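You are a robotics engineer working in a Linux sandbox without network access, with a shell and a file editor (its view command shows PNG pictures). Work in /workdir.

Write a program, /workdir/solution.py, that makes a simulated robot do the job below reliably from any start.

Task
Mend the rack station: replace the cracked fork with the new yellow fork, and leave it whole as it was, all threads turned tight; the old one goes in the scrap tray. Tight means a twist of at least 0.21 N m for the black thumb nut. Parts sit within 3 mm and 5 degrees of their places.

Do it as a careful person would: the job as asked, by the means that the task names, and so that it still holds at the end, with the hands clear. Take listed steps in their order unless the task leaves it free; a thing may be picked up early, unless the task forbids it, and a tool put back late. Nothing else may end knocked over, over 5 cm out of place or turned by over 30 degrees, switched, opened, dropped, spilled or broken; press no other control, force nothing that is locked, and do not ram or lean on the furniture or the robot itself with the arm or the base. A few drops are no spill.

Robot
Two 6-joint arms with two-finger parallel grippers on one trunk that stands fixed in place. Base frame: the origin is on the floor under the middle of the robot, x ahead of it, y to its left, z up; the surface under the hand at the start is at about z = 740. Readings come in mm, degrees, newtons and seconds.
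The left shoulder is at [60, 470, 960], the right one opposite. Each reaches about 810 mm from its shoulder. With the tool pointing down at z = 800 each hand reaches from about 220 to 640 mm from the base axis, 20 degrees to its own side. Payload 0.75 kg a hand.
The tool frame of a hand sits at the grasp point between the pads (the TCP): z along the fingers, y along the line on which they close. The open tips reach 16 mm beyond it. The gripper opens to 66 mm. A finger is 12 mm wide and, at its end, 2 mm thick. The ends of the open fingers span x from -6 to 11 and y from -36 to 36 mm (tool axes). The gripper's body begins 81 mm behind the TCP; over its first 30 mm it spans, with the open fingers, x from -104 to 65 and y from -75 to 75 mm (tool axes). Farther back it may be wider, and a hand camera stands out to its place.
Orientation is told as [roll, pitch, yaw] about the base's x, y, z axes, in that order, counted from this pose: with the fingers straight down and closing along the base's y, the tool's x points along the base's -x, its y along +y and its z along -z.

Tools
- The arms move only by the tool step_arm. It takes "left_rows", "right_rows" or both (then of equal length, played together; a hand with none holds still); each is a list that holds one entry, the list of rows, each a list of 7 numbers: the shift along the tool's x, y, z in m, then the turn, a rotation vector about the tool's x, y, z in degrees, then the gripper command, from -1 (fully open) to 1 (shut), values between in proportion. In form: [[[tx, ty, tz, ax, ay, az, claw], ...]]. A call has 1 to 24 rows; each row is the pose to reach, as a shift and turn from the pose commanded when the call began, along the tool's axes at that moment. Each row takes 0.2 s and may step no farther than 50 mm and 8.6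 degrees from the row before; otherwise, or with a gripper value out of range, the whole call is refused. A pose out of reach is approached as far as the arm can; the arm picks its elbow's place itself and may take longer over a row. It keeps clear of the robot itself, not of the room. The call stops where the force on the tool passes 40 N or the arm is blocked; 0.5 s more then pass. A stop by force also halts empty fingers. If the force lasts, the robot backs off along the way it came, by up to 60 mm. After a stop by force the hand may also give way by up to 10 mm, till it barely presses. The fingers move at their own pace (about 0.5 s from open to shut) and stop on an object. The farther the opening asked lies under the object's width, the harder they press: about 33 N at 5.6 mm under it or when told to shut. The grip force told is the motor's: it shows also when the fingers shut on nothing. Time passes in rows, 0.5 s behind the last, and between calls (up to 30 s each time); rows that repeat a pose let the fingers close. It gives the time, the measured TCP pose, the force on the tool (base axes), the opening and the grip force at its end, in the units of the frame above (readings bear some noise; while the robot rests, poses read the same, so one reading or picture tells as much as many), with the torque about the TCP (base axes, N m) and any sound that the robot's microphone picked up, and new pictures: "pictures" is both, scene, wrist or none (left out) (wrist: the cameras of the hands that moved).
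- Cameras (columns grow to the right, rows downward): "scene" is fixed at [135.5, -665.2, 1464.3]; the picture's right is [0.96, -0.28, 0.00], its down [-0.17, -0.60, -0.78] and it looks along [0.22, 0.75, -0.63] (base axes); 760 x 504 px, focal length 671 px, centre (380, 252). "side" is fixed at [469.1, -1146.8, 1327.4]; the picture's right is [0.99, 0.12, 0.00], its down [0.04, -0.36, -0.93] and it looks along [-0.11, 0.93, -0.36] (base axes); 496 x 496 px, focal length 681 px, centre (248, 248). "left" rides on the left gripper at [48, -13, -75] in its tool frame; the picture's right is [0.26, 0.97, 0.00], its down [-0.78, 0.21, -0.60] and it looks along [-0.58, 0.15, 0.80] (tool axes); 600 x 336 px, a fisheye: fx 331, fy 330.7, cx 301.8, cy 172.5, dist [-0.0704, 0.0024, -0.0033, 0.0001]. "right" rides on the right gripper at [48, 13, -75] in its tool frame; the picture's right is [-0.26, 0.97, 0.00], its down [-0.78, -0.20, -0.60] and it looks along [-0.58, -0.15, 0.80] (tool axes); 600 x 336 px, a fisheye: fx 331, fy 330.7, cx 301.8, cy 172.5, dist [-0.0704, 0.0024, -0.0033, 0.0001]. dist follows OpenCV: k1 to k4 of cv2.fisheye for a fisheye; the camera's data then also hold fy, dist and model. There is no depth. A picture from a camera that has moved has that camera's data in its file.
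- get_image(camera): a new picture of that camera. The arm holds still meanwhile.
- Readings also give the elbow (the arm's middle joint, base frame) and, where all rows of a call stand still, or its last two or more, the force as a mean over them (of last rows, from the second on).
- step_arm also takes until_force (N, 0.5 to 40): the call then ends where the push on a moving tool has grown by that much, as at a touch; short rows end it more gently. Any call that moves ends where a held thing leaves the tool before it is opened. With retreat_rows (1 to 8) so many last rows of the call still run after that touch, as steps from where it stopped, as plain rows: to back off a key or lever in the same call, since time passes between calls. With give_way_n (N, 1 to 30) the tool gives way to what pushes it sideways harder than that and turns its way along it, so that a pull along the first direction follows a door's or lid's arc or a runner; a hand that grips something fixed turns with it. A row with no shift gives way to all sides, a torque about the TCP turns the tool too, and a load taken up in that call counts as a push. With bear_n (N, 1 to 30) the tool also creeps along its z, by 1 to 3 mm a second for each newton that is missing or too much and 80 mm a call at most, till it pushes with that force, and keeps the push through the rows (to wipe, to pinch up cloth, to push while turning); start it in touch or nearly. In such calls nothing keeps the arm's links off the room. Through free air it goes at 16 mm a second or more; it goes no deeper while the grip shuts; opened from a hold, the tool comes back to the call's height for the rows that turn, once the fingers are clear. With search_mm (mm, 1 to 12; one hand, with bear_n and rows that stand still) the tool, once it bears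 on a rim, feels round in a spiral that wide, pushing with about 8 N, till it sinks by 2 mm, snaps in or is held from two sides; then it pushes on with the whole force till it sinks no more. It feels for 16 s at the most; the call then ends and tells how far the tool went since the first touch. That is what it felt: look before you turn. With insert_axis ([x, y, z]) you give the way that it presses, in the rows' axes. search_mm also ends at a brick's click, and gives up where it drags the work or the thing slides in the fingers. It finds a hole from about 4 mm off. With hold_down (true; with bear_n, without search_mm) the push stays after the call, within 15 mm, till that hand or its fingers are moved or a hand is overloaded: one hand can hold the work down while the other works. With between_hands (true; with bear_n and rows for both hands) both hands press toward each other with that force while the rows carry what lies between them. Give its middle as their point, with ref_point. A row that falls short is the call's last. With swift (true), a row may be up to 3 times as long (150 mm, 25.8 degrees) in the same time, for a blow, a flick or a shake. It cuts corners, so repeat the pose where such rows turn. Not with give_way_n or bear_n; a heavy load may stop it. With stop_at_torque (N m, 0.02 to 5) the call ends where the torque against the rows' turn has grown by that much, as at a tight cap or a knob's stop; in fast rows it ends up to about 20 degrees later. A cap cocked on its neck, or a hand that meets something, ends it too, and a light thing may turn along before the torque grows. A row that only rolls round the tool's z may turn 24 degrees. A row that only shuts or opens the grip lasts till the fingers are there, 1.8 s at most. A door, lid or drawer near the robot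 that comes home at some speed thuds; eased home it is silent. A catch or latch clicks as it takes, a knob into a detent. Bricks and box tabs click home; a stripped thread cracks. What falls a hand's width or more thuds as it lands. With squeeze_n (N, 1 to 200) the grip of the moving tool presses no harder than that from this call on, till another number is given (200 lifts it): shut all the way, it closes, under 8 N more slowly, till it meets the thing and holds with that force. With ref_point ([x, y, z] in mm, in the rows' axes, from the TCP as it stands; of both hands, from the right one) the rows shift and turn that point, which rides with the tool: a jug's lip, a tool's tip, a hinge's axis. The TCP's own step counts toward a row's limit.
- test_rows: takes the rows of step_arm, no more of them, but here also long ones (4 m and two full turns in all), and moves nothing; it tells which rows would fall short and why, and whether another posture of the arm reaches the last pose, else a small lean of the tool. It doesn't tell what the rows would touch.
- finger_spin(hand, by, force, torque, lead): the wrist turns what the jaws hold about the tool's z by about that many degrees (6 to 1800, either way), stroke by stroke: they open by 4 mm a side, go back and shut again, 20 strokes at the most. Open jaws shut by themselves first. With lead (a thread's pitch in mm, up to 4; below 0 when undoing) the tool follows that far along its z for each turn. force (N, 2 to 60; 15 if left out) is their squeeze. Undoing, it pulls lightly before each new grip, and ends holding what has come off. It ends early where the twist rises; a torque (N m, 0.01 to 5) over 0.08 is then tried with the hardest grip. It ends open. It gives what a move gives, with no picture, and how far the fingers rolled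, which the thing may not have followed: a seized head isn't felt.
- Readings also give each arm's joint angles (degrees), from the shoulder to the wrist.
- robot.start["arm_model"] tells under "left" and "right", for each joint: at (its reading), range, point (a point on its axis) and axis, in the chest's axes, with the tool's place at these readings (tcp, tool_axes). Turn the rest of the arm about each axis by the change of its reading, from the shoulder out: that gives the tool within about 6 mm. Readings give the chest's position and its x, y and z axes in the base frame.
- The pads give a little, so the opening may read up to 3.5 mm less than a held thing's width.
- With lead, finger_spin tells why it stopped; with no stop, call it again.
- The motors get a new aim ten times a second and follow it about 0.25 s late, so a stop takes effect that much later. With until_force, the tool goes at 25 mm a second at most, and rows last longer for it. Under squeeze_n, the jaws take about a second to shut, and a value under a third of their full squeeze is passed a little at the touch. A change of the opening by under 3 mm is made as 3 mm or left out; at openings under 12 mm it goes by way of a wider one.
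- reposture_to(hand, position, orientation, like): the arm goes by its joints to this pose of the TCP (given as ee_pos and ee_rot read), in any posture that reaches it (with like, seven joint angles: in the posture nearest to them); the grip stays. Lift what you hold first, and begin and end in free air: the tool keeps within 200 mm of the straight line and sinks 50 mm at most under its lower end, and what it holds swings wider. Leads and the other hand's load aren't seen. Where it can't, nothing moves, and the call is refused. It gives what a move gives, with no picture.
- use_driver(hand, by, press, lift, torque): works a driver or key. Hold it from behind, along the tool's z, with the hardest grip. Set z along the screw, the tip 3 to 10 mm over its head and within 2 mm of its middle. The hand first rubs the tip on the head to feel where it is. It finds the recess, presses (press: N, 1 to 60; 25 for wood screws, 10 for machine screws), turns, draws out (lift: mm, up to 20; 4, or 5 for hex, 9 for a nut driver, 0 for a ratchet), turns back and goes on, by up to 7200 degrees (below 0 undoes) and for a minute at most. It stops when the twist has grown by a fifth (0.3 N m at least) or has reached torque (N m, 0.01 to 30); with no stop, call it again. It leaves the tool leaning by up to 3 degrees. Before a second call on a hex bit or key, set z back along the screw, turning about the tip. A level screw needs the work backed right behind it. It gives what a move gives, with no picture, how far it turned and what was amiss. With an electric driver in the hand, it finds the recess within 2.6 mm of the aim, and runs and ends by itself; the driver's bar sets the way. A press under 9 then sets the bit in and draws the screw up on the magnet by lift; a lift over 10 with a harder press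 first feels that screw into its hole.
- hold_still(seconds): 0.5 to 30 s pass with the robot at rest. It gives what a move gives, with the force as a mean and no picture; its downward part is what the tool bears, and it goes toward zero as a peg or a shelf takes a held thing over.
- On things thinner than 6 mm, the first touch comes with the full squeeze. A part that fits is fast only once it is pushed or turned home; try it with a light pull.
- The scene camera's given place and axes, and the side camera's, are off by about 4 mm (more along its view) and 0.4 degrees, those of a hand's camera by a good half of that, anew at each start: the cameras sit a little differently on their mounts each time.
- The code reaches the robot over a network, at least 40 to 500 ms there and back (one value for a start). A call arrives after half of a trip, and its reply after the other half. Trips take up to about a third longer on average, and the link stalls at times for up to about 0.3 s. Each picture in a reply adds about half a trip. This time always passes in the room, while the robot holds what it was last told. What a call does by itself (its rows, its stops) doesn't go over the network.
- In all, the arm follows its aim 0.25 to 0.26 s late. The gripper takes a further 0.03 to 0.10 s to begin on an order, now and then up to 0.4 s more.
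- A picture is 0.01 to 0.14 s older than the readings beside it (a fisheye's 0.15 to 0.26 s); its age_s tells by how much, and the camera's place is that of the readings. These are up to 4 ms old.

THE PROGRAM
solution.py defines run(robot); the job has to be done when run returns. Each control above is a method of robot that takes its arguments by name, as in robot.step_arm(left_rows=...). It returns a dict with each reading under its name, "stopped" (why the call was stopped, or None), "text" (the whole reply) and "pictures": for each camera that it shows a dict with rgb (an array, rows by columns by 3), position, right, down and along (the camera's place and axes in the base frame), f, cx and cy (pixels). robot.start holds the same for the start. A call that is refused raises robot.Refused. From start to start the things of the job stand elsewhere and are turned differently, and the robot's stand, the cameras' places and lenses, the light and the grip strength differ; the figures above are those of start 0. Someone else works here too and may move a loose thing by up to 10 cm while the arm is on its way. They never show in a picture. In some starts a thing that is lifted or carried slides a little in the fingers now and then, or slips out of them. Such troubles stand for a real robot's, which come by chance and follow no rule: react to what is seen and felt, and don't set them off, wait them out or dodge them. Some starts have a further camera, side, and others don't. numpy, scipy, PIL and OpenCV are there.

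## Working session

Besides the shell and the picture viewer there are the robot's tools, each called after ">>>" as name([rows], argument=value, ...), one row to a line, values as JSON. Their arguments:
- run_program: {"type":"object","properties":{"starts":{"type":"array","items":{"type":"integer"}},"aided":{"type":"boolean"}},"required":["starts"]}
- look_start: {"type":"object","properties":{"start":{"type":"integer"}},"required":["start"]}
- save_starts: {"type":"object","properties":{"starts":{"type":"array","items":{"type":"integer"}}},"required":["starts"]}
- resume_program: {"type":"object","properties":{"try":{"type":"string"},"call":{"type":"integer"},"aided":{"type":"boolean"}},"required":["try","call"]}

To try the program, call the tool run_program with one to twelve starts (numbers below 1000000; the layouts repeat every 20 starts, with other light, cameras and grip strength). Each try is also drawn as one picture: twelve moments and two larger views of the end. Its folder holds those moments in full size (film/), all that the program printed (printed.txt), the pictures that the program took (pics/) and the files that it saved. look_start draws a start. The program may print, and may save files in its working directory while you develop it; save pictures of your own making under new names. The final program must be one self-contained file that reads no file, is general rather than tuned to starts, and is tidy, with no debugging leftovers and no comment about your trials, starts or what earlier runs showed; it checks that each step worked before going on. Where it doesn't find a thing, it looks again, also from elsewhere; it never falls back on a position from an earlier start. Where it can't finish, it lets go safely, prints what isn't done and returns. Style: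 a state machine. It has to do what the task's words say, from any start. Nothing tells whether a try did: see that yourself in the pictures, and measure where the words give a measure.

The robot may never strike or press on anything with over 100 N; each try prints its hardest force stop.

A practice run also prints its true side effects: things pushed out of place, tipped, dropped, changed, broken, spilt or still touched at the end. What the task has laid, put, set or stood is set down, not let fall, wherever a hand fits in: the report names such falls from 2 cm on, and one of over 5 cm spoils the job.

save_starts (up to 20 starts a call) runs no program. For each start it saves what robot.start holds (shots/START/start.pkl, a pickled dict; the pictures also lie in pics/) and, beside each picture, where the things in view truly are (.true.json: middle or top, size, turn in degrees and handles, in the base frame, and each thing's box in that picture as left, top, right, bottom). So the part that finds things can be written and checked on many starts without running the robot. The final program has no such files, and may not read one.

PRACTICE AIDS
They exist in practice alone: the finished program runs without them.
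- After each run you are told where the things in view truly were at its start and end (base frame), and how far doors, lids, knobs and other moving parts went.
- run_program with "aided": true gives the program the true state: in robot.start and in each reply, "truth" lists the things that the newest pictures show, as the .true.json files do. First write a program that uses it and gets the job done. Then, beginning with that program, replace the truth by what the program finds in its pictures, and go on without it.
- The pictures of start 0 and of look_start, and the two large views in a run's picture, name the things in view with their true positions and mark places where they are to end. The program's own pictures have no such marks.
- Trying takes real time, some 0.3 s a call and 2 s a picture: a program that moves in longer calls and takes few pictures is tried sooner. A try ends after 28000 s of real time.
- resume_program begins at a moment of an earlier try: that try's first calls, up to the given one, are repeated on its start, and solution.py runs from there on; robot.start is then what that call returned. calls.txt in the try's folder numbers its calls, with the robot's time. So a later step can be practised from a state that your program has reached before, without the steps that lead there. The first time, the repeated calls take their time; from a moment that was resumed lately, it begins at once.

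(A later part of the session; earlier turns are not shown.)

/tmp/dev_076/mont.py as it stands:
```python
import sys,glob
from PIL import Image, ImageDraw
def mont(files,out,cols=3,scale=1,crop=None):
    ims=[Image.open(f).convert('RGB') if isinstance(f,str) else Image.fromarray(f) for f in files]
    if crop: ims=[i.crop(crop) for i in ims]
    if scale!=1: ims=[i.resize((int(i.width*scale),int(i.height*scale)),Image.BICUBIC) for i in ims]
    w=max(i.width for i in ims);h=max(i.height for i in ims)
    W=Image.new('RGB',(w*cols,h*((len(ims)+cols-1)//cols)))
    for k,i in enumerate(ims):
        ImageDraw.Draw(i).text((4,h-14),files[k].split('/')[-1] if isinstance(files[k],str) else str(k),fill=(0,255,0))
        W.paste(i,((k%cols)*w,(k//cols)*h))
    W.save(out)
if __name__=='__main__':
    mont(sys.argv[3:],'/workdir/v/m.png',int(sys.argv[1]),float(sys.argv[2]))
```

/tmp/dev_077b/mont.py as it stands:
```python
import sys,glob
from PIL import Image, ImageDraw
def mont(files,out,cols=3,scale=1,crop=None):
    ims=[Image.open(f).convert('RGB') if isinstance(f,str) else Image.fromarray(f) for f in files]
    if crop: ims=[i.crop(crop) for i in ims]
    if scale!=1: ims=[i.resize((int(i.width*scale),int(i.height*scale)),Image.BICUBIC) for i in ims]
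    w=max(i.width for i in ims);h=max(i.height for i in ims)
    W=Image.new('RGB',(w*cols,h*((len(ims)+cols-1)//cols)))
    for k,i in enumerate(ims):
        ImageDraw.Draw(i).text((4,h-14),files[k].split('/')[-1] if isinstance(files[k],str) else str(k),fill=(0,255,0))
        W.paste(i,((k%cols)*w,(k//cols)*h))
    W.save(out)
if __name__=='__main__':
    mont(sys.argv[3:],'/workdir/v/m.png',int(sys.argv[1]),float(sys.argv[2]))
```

>>> resume_program(try="084_start134", call=823)

```text
start 134: the program ran to its end; ended at 1981 s after 79 calls; force stops 0; side effects: none; picture: runs/090_start134/film.png
truly, at the start (base frame, mm): yellow fork middle [430.0, 118.0, 747.0], turned 133.0 degrees; clamp bar middle [505.0, -110.0, 830.0], turned -90.0 degrees; empty tool holder middle [445.0, -110.0, 831.0], turned -90.0 degrees; black thumb nut middle [505.0, -62.0, 845.0], turned -90.0 degrees; black thumb nut middle [505.0, -158.0, 845.0], turned -90.0 degrees; cracked fork middle [475.0, -110.0, 817.0], turned -90.0 degrees; fork scrap top [490.0, -310.0, 744.0], turned -90.0 degrees; scrap tray middle [490.0, -310.0, 752.0], turned -90.0 degrees; flange disc middle [405.0, -480.0, 744.0], turned -90.0 degrees; rack station leaflet middle [687.0, -110.0, 873.0], turned -90.0 degrees; long sanding strip middle [510.0, -480.0, 763.0], turned 0.0 degrees
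truly, at the end (base frame, mm): yellow fork middle [475.0, -110.0, 817.0], turned -90.0 degrees; clamp bar middle [506.0, -109.0, 830.0], turned -90.0 degrees; empty tool holder middle [446.0, -110.0, 831.0], turned -90.0 degrees; black thumb nut middle [505.0, -62.0, 845.0], turned -38.0 degrees; black thumb nut middle [505.0, -158.0, 845.0], turned -9.0 degrees; cracked fork middle [482.0, -311.0, 751.0], turned -90.0 degrees; fork scrap top [490.0, -310.0, 744.0], turned -90.0 degrees; rack station leaflet middle [687.0, -110.0, 873.0], turned -90.0 degrees; scrap tray middle [490.0, -310.0, 752.0], turned -90.0 degrees; long sanding strip middle [510.0, -480.0, 763.0], turned 0.0 degrees
134 the right nut loosens at 0.37 37 34 28 22 12 | back to -0.01
134 the left nut loosens at 0.40 22 9 16 26 29 40 23 | back to 0.49
```

>>> resume_program(try="084_start135", call=740)

```text
start 135: the program ran to its end; ended at 1625 s after 69 calls; force stops 0; side effects: none; picture: runs/091_start135/film.png
truly, at the start (base frame, mm): yellow fork middle [446.0, 273.0, 747.0], turned -57.0 degrees; clamp bar middle [455.0, 90.0, 830.0], turned -90.0 degrees; empty tool holder middle [395.0, 90.0, 831.0], turned -90.0 degrees; black thumb nut middle [455.0, 138.0, 845.0], turned -90.0 degrees; black thumb nut middle [455.0, 42.0, 845.0], turned -90.0 degrees; cracked fork middle [425.0, 90.0, 817.0], turned -90.0 degrees; fork scrap top [440.0, -110.0, 744.0], turned -90.0 degrees; scrap tray middle [440.0, -110.0, 752.0], turned -90.0 degrees; flange disc middle [355.0, -280.0, 744.0], turned -90.0 degrees; long sanding strip middle [460.0, -280.0, 763.0], turned 0.0 degrees; rack station leaflet middle [637.0, 90.0, 873.0], turned -90.0 degrees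; long sanding strip middle [460.0, -318.0, 763.0], turned 0.0 degrees; long sanding strip middle [460.0, -356.0, 763.0], turned 0.0 degrees; flange disc middle [355.0, -370.0, 744.0], turned -90.0 degrees; long strip rack middle [460.0, -375.0, 747.0], turned -90.0 degrees; long sanding strip middle [460.0, -394.0, 763.0], turned 0.0 degrees
truly, at the end (base frame, mm): yellow fork middle [425.0, 90.0, 817.0], turned -90.0 degrees; clamp bar middle [455.0, 90.0, 830.0], turned -90.0 degrees; empty tool holder middle [396.0, 90.0, 831.0], turned -90.0 degrees; black thumb nut middle [455.0, 138.0, 845.0], turned -45.0 degrees; black thumb nut middle [455.0, 42.0, 845.0], turned -34.0 degrees; cracked fork middle [437.0, -108.0, 751.0], turned -75.0 degrees; fork scrap top [440.0, -110.0, 744.0], turned -90.0 degrees; rack station leaflet middle [637.0, 90.0, 873.0], turned -90.0 degrees; scrap tray middle [440.0, -110.0, 752.0], turned -90.0 degrees; flange disc middle [355.0, -370.0, 744.0], turned -90.0 degrees; flange disc middle [355.0, -280.0, 744.0], turned -90.0 degrees; slotted hub middle [345.0, -460.0, 758.0], turned -90.0 degrees; long sanding strip middle [460.0, -318.0, 763.0], turned 0.0 degrees; long sanding strip middle [460.0, -356.0, 763.0], turned 0.0 degrees; long sanding strip middle [460.0, -280.0, 763.0], turned 0.0 degrees; long sanding strip middle [460.0, -394.0, 763.0], turned 0.0 degrees
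135 the right nut loosens at 0.48 16 19 33 34 48 39 | back to 0.46
135 the left nut loosens at 0.41 41 40 33 34 29 | back to 0.45
```

>>> resume_program(try="084_start136", call=769)

```text
start 136: the program ran to its end; ended at 1662 s after 90 calls; force stops 0; side effects: none; picture: runs/092_start136/film.png
truly, at the start (base frame, mm): yellow fork middle [347.0, 228.0, 747.0], turned -45.0 degrees; clamp bar middle [455.0, 40.0, 830.0], turned -90.0 degrees; empty tool holder middle [395.0, 40.0, 831.0], turned -90.0 degrees; black thumb nut middle [455.0, 88.0, 845.0], turned -90.0 degrees; black thumb nut middle [455.0, -8.0, 845.0], turned -90.0 degrees; cracked fork middle [425.0, 40.0, 817.0], turned -90.0 degrees; fork scrap top [440.0, -160.0, 744.0], turned -90.0 degrees; scrap tray middle [440.0, -160.0, 752.0], turned -90.0 degrees; flange disc middle [355.0, -330.0, 744.0], turned -90.0 degrees; long sanding strip middle [460.0, -330.0, 763.0], turned 0.0 degrees; long sanding strip middle [460.0, -368.0, 763.0], turned 0.0 degrees; rack station leaflet middle [637.0, 40.0, 873.0], turned -90.0 degrees; long sanding strip middle [460.0, -406.0, 763.0], turned 0.0 degrees; flange disc middle [355.0, -420.0, 744.0], turned -90.0 degrees; long strip rack middle [460.0, -425.0, 747.0], turned -90.0 degrees; long sanding strip middle [460.0, -444.0, 763.0], turned 0.0 degrees
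truly, at the end (base frame, mm): yellow fork middle [425.0, 40.0, 817.0], turned -90.0 degrees; clamp bar middle [455.0, 40.0, 830.0], turned -90.0 degrees; empty tool holder middle [396.0, 40.0, 831.0], turned -90.0 degrees; black thumb nut middle [455.0, 88.0, 845.0], turned -47.0 degrees; black thumb nut middle [455.0, -8.0, 845.0], turned 37.0 degrees; cracked fork middle [439.0, -156.0, 751.0], turned -91.0 degrees; fork scrap top [440.0, -160.0, 744.0], turned -90.0 degrees; rack station leaflet middle [637.0, 40.0, 873.0], turned -90.0 degrees; scrap tray middle [440.0, -160.0, 752.0], turned -90.0 degrees; flange disc middle [355.0, -330.0, 744.0], turned -90.0 degrees; flange disc middle [355.0, -420.0, 744.0], turned -90.0 degrees; slotted hub middle [345.0, -510.0, 758.0], turned -90.0 degrees; long sanding strip middle [460.0, -330.0, 763.0], turned 0.0 degrees; long sanding strip middle [460.0, -368.0, 763.0], turned 0.0 degrees; long sanding strip middle [460.0, -406.0, 763.0], turned 0.0 degrees; long sanding strip middle [460.0, -444.0, 763.0], turned 0.0 degrees
136 the right nut loosens at 0.34 34 29 15 21 7 | back to 0.43
136 the left nut loosens at 0.46 46 43 39 36 27 | back to 0.46
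```

>>> resume_program(try="084_start137", call=776)

```text
start 137: the program ran to its end; ended at 1662 s after 67 calls; force stops 0; side effects: none; picture: runs/093_start137/film.png
truly, at the start (base frame, mm): yellow fork middle [312.0, 188.0, 747.0], turned -143.0 degrees; clamp bar middle [405.0, 40.0, 830.0], turned -90.0 degrees; empty tool holder middle [345.0, 40.0, 831.0], turned -90.0 degrees; black thumb nut middle [405.0, 88.0, 845.0], turned -90.0 degrees; black thumb nut middle [405.0, -8.0, 845.0], turned -90.0 degrees; cracked fork middle [375.0, 40.0, 817.0], turned -90.0 degrees; fork scrap top [390.0, -160.0, 744.0], turned -90.0 degrees; scrap tray middle [390.0, -160.0, 752.0], turned -90.0 degrees; long sanding strip middle [410.0, -330.0, 763.0], turned 0.0 degrees; flange disc middle [305.0, -330.0, 744.0], turned -90.0 degrees; long sanding strip middle [410.0, -368.0, 763.0], turned 0.0 degrees; rack station leaflet middle [587.0, 40.0, 873.0], turned -90.0 degrees; long sanding strip middle [410.0, -406.0, 763.0], turned 0.0 degrees; flange disc middle [305.0, -420.0, 744.0], turned -90.0 degrees; long strip rack middle [410.0, -425.0, 747.0], turned -90.0 degrees; long sanding strip middle [410.0, -444.0, 763.0], turned 0.0 degrees
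truly, at the end (base frame, mm): yellow fork middle [375.0, 40.0, 817.0], turned -90.0 degrees; clamp bar middle [404.0, 41.0, 830.0], turned -90.0 degrees; empty tool holder middle [345.0, 40.0, 831.0], turned -90.0 degrees; black thumb nut middle [405.0, 88.0, 845.0], turned -99.0 degrees; black thumb nut middle [405.0, -8.0, 845.0], turned 172.0 degrees; cracked fork middle [384.0, -159.0, 751.0], turned -89.0 degrees; fork scrap top [390.0, -160.0, 744.0], turned -90.0 degrees; rack station leaflet middle [587.0, 40.0, 873.0], turned -90.0 degrees; scrap tray middle [390.0, -160.0, 752.0], turned -90.0 degrees; flange disc middle [305.0, -330.0, 744.0], turned -90.0 degrees; flange disc middle [305.0, -420.0, 744.0], turned -90.0 degrees; long sanding strip middle [410.0, -330.0, 763.0], turned 0.0 degrees; long sanding strip middle [410.0, -368.0, 763.0], turned 0.0 degrees; long sanding strip middle [410.0, -406.0, 763.0], turned 0.0 degrees; slotted hub middle [295.0, -510.0, 758.0], turned -90.0 degrees; long sanding strip middle [410.0, -444.0, 763.0], turned 0.0 degrees
137 the right nut loosens at 0.43 43 34 28 30 28 | back to 0.45
137 the left nut loosens at 0.37 18 24 31 37 24 | back to 0.48
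```

>>> resume_program(try="084_start138", call=742)

```text
start 138: the program ran to its end; ended at 1675 s after 76 calls; force stops 0; side effects: none; picture: runs/094_start138/film.png
truly, at the start (base frame, mm): yellow fork middle [343.0, 65.0, 747.0], turned 69.0 degrees; clamp bar middle [455.0, -60.0, 830.0], turned -90.0 degrees; empty tool holder middle [395.0, -60.0, 831.0], turned -90.0 degrees; black thumb nut middle [455.0, -12.0, 845.0], turned -90.0 degrees; black thumb nut middle [455.0, -108.0, 845.0], turned -90.0 degrees; cracked fork middle [425.0, -60.0, 817.0], turned -90.0 degrees; fork scrap top [440.0, -260.0, 744.0], turned -90.0 degrees; scrap tray middle [440.0, -260.0, 752.0], turned -90.0 degrees; rack station leaflet middle [637.0, -60.0, 873.0], turned -90.0 degrees; long sanding strip middle [460.0, -430.0, 763.0], turned 0.0 degrees; flange disc middle [355.0, -430.0, 744.0], turned -90.0 degrees; long sanding strip middle [460.0, -468.0, 763.0], turned 0.0 degrees; long sanding strip middle [460.0, -506.0, 763.0], turned 0.0 degrees; flange disc middle [355.0, -520.0, 744.0], turned -90.0 degrees; long strip rack middle [460.0, -525.0, 747.0], turned -90.0 degrees; long sanding strip middle [460.0, -544.0, 763.0], turned 0.0 degrees
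truly, at the end (base frame, mm): yellow fork middle [425.0, -60.0, 817.0], turned -90.0 degrees; clamp bar middle [455.0, -61.0, 830.0], turned -91.0 degrees; empty tool holder middle [395.0, -60.0, 831.0], turned -90.0 degrees; black thumb nut middle [455.0, -12.0, 845.0], turned 21.0 degrees; black thumb nut middle [455.0, -108.0, 845.0], turned -2.0 degrees; cracked fork middle [436.0, -263.0, 751.0], turned -90.0 degrees; fork scrap top [441.0, -263.0, 744.0], turned -90.0 degrees; rack station leaflet middle [637.0, -60.0, 873.0], turned -90.0 degrees; scrap tray middle [441.0, -263.0, 752.0], turned -90.0 degrees; long sanding strip middle [460.0, -430.0, 763.0], turned 0.0 degrees
138 the right nut loosens at 0.43 10 20 29 29 38 43 39 36 | back to 0.46
138 the left nut loosens at 0.51 50 51 43 42 43 | back to 0.19
```

>>> resume_program(try="084_start139", call=766)

```text
start 139: the program ran to its end; ended at 1869 s after 80 calls; force stops 0; side effects: none; picture: runs/095_start139/film.png
truly, at the start (base frame, mm): yellow fork middle [292.0, 43.0, 747.0], turned 0.0 degrees; clamp bar middle [455.0, 40.0, 830.0], turned -90.0 degrees; empty tool holder middle [395.0, 40.0, 831.0], turned -90.0 degrees; black thumb nut middle [455.0, 88.0, 845.0], turned -90.0 degrees; black thumb nut middle [455.0, -8.0, 845.0], turned -90.0 degrees; cracked fork middle [425.0, 40.0, 817.0], turned -90.0 degrees; fork scrap top [440.0, -160.0, 744.0], turned -90.0 degrees; rack station leaflet middle [637.0, 40.0, 873.0], turned -90.0 degrees; scrap tray middle [440.0, -160.0, 752.0], turned -90.0 degrees; flange disc middle [355.0, -330.0, 744.0], turned -90.0 degrees; long sanding strip middle [460.0, -330.0, 763.0], turned 0.0 degrees
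truly, at the end (base frame, mm): yellow fork middle [425.0, 39.0, 817.0], turned -90.0 degrees; clamp bar middle [456.0, 39.0, 830.0], turned -90.0 degrees; empty tool holder middle [395.0, 39.0, 831.0], turned -91.0 degrees; black thumb nut middle [455.0, 88.0, 845.0], turned -75.0 degrees; black thumb nut middle [455.0, -8.0, 845.0], turned 11.0 degrees; cracked fork middle [436.0, -158.0, 751.0], turned -90.0 degrees; fork scrap top [440.0, -160.0, 744.0], turned -90.0 degrees; rack station leaflet middle [637.0, 40.0, 873.0], turned -90.0 degrees; scrap tray middle [440.0, -160.0, 752.0], turned -90.0 degrees; flange disc middle [355.0, -330.0, 744.0], turned -90.0 degrees; flange disc middle [355.0, -420.0, 744.0], turned -90.0 degrees; slotted hub middle [345.0, -510.0, 758.0], turned -90.0 degrees; long sanding strip middle [460.0, -330.0, 763.0], turned 0.0 degrees; long sanding strip middle [460.0, -368.0, 763.0], turned 0.0 degrees; long sanding strip middle [460.0, -406.0, 763.0], turned 0.0 degrees; long sanding strip middle [460.0, -444.0, 763.0], turned 0.0 degrees
139 the right nut loosens at 0.35 35 29 29 25 22 | back to 0.47
139 the left nut loosens at 0.42 42 34 28 32 28 | back to 0.47
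```

```bash
cd /workdir && cp dev/final_084.py solution.py
```

```text
(no output)
```

```bash
cd /workdir; cmp solution.py runs/084_start130/solution.py && echo same; ls runs/084_start138/film; ls runs/084_start138/pics | grep -c png; ls runs/084_start138/pics | grep png | head -60 | tr '\n' ' '; cat dev/pm.py
```

```text
same
00_0s.png
01_59s.png
02_108s.png
03_154s.png
04_249s.png
05_354s.png
06_548s.png
07_753s.png
08_930s.png
09_1088s.png
10_1341s.png
11_1547s.png
152
000_left.png 000_right.png 000_scene.png 000_side.png 005_scene.png 007_left.png 009_right.png 015_right.png 018_right.png 020_right.png 027_right.png 039_right.png 072_right.png 074_right.png 082_right.png 086_right.png 088_right.png 090_right.png 093_right.png 100_right.png 108_right.png 115_right.png 122_right.png 130_right.png 138_right.png 146_right.png 157_right.png 160_right.png 166_right.png 177_right.png 180_right.png 182_right.png 184_right.png 192_right.png 200_right.png 207_right.png 214_right.png 220_right.png 225_right.png 232_right.png 255_right.png 257_right.png 263_right.png 271_left.png 273_left.png 275_left.png 277_left.png 279_left.png 287_left.png 289_left.png 294_left.png 301_right.png 303_right.png 305_right.png 307_right.png 309_right.png 316_right.png 319_right.png 325_right.png 330_left.png # python dev/pm.py RUN_startS cols scale call call ... | a-b : montage of the pictures of these get_image calls
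import sys,glob,os,re
sys.path.insert(0,'/workdir/dev')
from mont import mont
def picmap(run):
    d=glob.glob('/workdir/runs/%s*'%run)[0]
    calls=[int(l.split()[0]) for l in open(d+'/calls.txt') if 'get_image' in l]
    pics=sorted((f for f in glob.glob(d+'/pics/*.png') if int(os.path.basename(f).split('_')[0])>0),key=lambda f:int(os.path.basename(f).split('_')[0]))
    assert len(calls)==len(pics),(len(calls),len(pics))
    return dict(zip(calls,pics))
if __name__=='__main__':
    M=picmap(sys.argv[1]); want=[]
    for a in sys.argv[4:]:
        lo,hi=(a.split('-')*2)[:2]; want+=[c for c in M if int(lo)<=c<=int(hi)]
    print([(c,os.path.basename(M[c])[:-4]) for c in want])
    mont([M[c] for c in want],'/workdir/v/m.png',int(sys.argv[2]),float(sys.argv[3]))
```

View /workdir/runs/084_start138/film.png

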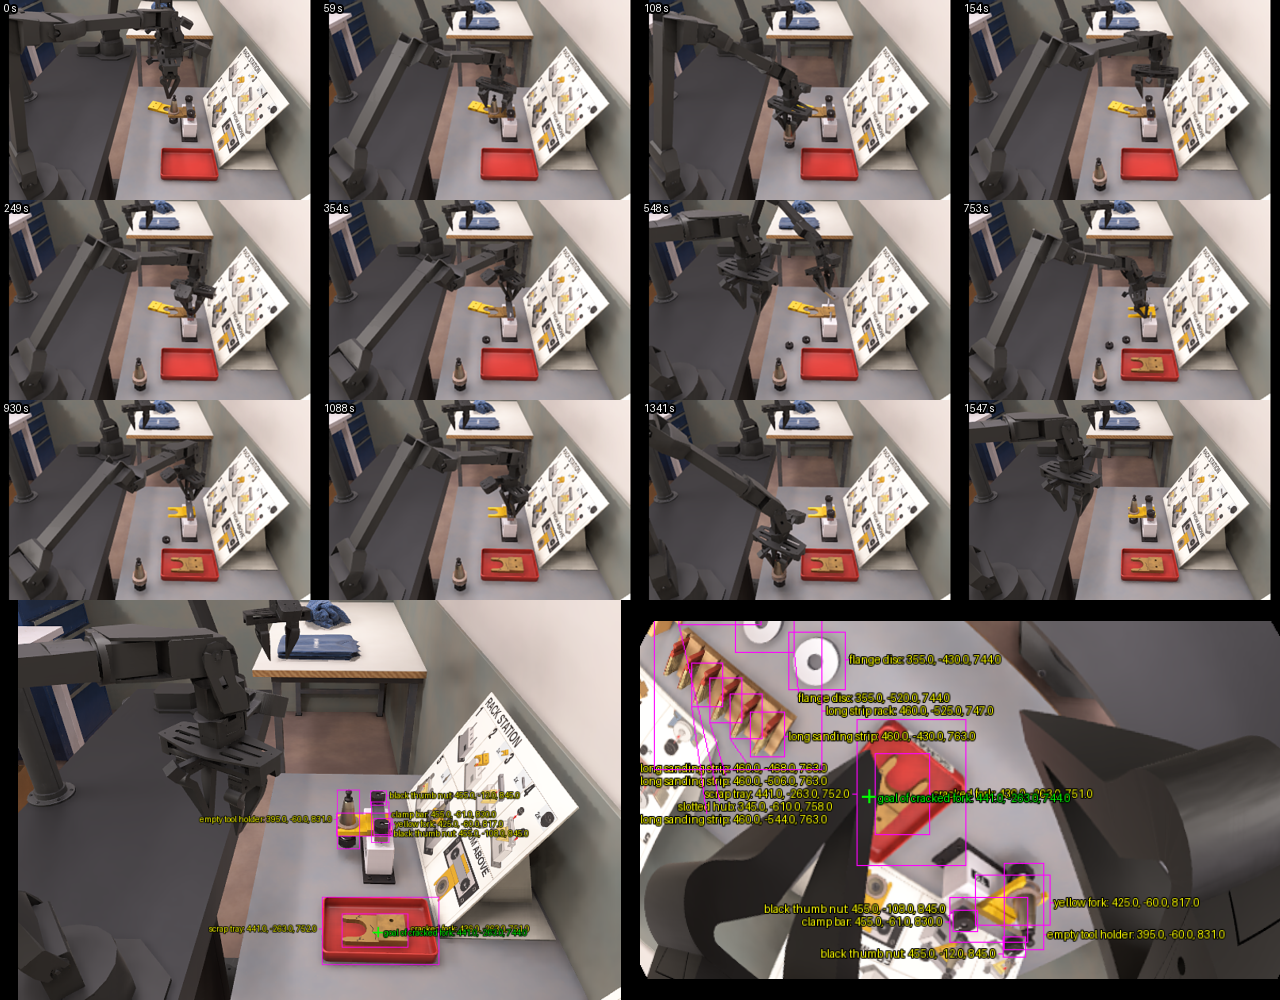

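```bash
cd /workdir && python - <<'E'
import glob,cv2,numpy as np
for f in sorted(glob.glob('runs/084_start138/film/*.png')):
    im=cv2.imread(f).astype(int); m=(im[...,2]>1.9*im[...,1])&(im[...,2]>100); m[:330]=0
    n,l,s,c=cv2.connectedComponentsWithStats(m.astype(np.uint8)); k=1+s[1:,4].argmax(); print(f.split('/')[-1],s[k])
E
for s in 132 134; do echo $s; awk '{if(p && $2-p>14) print $0, $2-p; p=$2}' runs/084_start$s/calls.txt | head -14; done
```

```text
00_0s.png [ 321  330  116   30 3279]
01_59s.png [ 321  330  116   31 3339]
02_108s.png [ 321  330  116   31 3319]
03_154s.png [ 321  330  116   30 3318]
04_249s.png [ 321  330  116   30 3311]
05_354s.png [ 321  330  116   32 3321]
06_548s.png [ 321  330  116   30 3264]
07_753s.png [ 322  330  116   33 2695]
08_930s.png [ 322  330  116   33 2699]
09_1088s.png [ 322  330  116   33 2730]
10_1341s.png [ 322  330  116   32 2531]
11_1547s.png [ 322  330  116   31 2623]
132
10 46.5 s step_arm 25.2
385 774.9 s step_arm 29.4
134
10 44.3 s step_arm 20.6
215 499.8 s step_arm 14.8
226 558.1 s step_arm 33.3
372 860.4 s step_arm 23.4
384 921.8 s step_arm 34.8
```

```bash
cd /workdir && python dev/pm.py 084_start132 3 0.8 360-386 && cp v/m.png v/a.png; python dev/pm.py 084_start134 4 0.6 186-232 && cp v/m.png v/b.png
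```

```text
[(361, '406_left'), (371, '417_left'), (373, '419_left'), (375, '421_left'), (379, '425_left'), (384, '431_right')]
[(192, '229_right'), (194, '231_right'), (196, '234_right'), (198, '236_right'), (212, '251_right'), (214, '253_right'), (216, '256_right'), (220, '260_left'), (225, '265_right'), (228, '269_right'), (230, '271_right'), (232, '273_right')]
```

View /workdir/v/a.png

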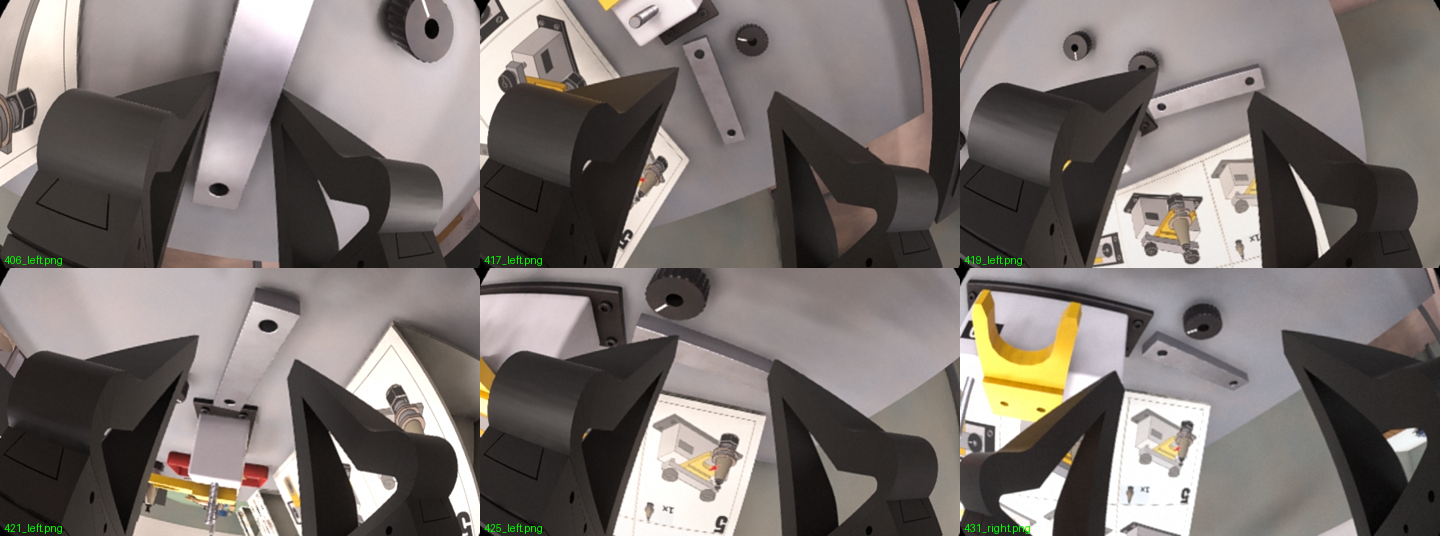

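View /workdir/v/b.png

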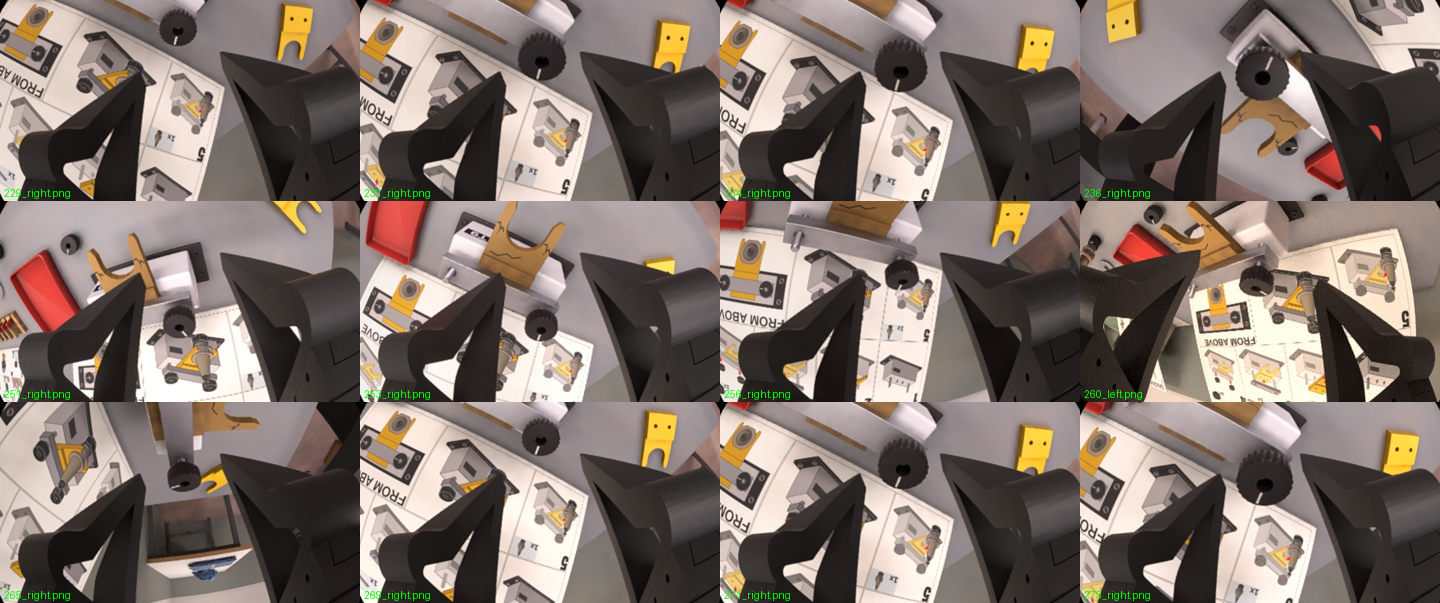

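```bash
cd /workdir && cmp solution.py dev/final_084.py && sed -n 1,32p solution.py; grep -n -i "trial\|run 0\|start [0-9]\|debug\|todo\|truth\|pickle\|open(\|earlier\|tries" solution.py; grep -n "print(" solution.py; python -m pyflakes solution.py 2>/dev/null | head; wc -l solution.py
```

```text
"""Mends the rack station: the cracked fork goes into the scrap tray, and the yellow fork takes its place.

The holder, both thumb nuts, the clamp bar and the cracked fork come off in turn. The yellow fork goes on, the rest goes
back, and the nuts are turned tight. Things are found by fitting their shapes to the edges in the pictures; the same
fits tell where a hand truly is. Before each move the program chooses anew from where all parts are, so a part that has
fallen or been moved is looked for and then fetched like any other.
"""

from dataclasses import dataclass
from enum import Enum
from itertools import chain, islice, product

import cv2
import numpy as np
from scipy.ndimage import maximum_filter1d
from scipy.optimize import linprog
from scipy.spatial import ConvexHull
from scipy.spatial.transform import Rotation

# --------------------------------------------------------------------------
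# Poses (4 x 4, millimetres and degrees)
# --------------------------------------------------------------------------

DOWN = np.diag([-1.0, 1.0, -1.0])
UP = np.array([0.0, 0.0, 1.0])


def unit(v):
    return v / (np.linalg.norm(v, axis=-1, keepdims=True) + 1e-12)


def turn(vector):
239:            entries = np.where(slope < 0, reach, -np.inf)
240:            enter = entries.max(1)
244:            rise[near[met]] = planes[entries[met].argmax(1), :3] @ up
607:def locate(view, group, guess, doubt, others=(), tries=3):
632:    starts = [nudge(guess, root @ axes.T @ z) for z in distinct(pool, sizes, 4.0, tries)]
648:    """Tries the group upright at all the spots and yaws. Gives the likeliest poses, the best first."""
1608:            fit = locate(view, group, back @ at, turned_doubt(doubt + SIGHT_DOUBT, back), others, tries=2)
1885:        fits = [locate(view, group, back @ at, doubt, seen_from(camera, others), tries=1)
1760:                print(f"{state.name.lower()}: {trouble}")
2396:            print(f"not done: {part.name} is not {'in the scrap tray' if goal is Place.TRAY else 'on its seat'}")
2399:                print(f"not done: {nut.name} is not tight")
2413 solution.py
```

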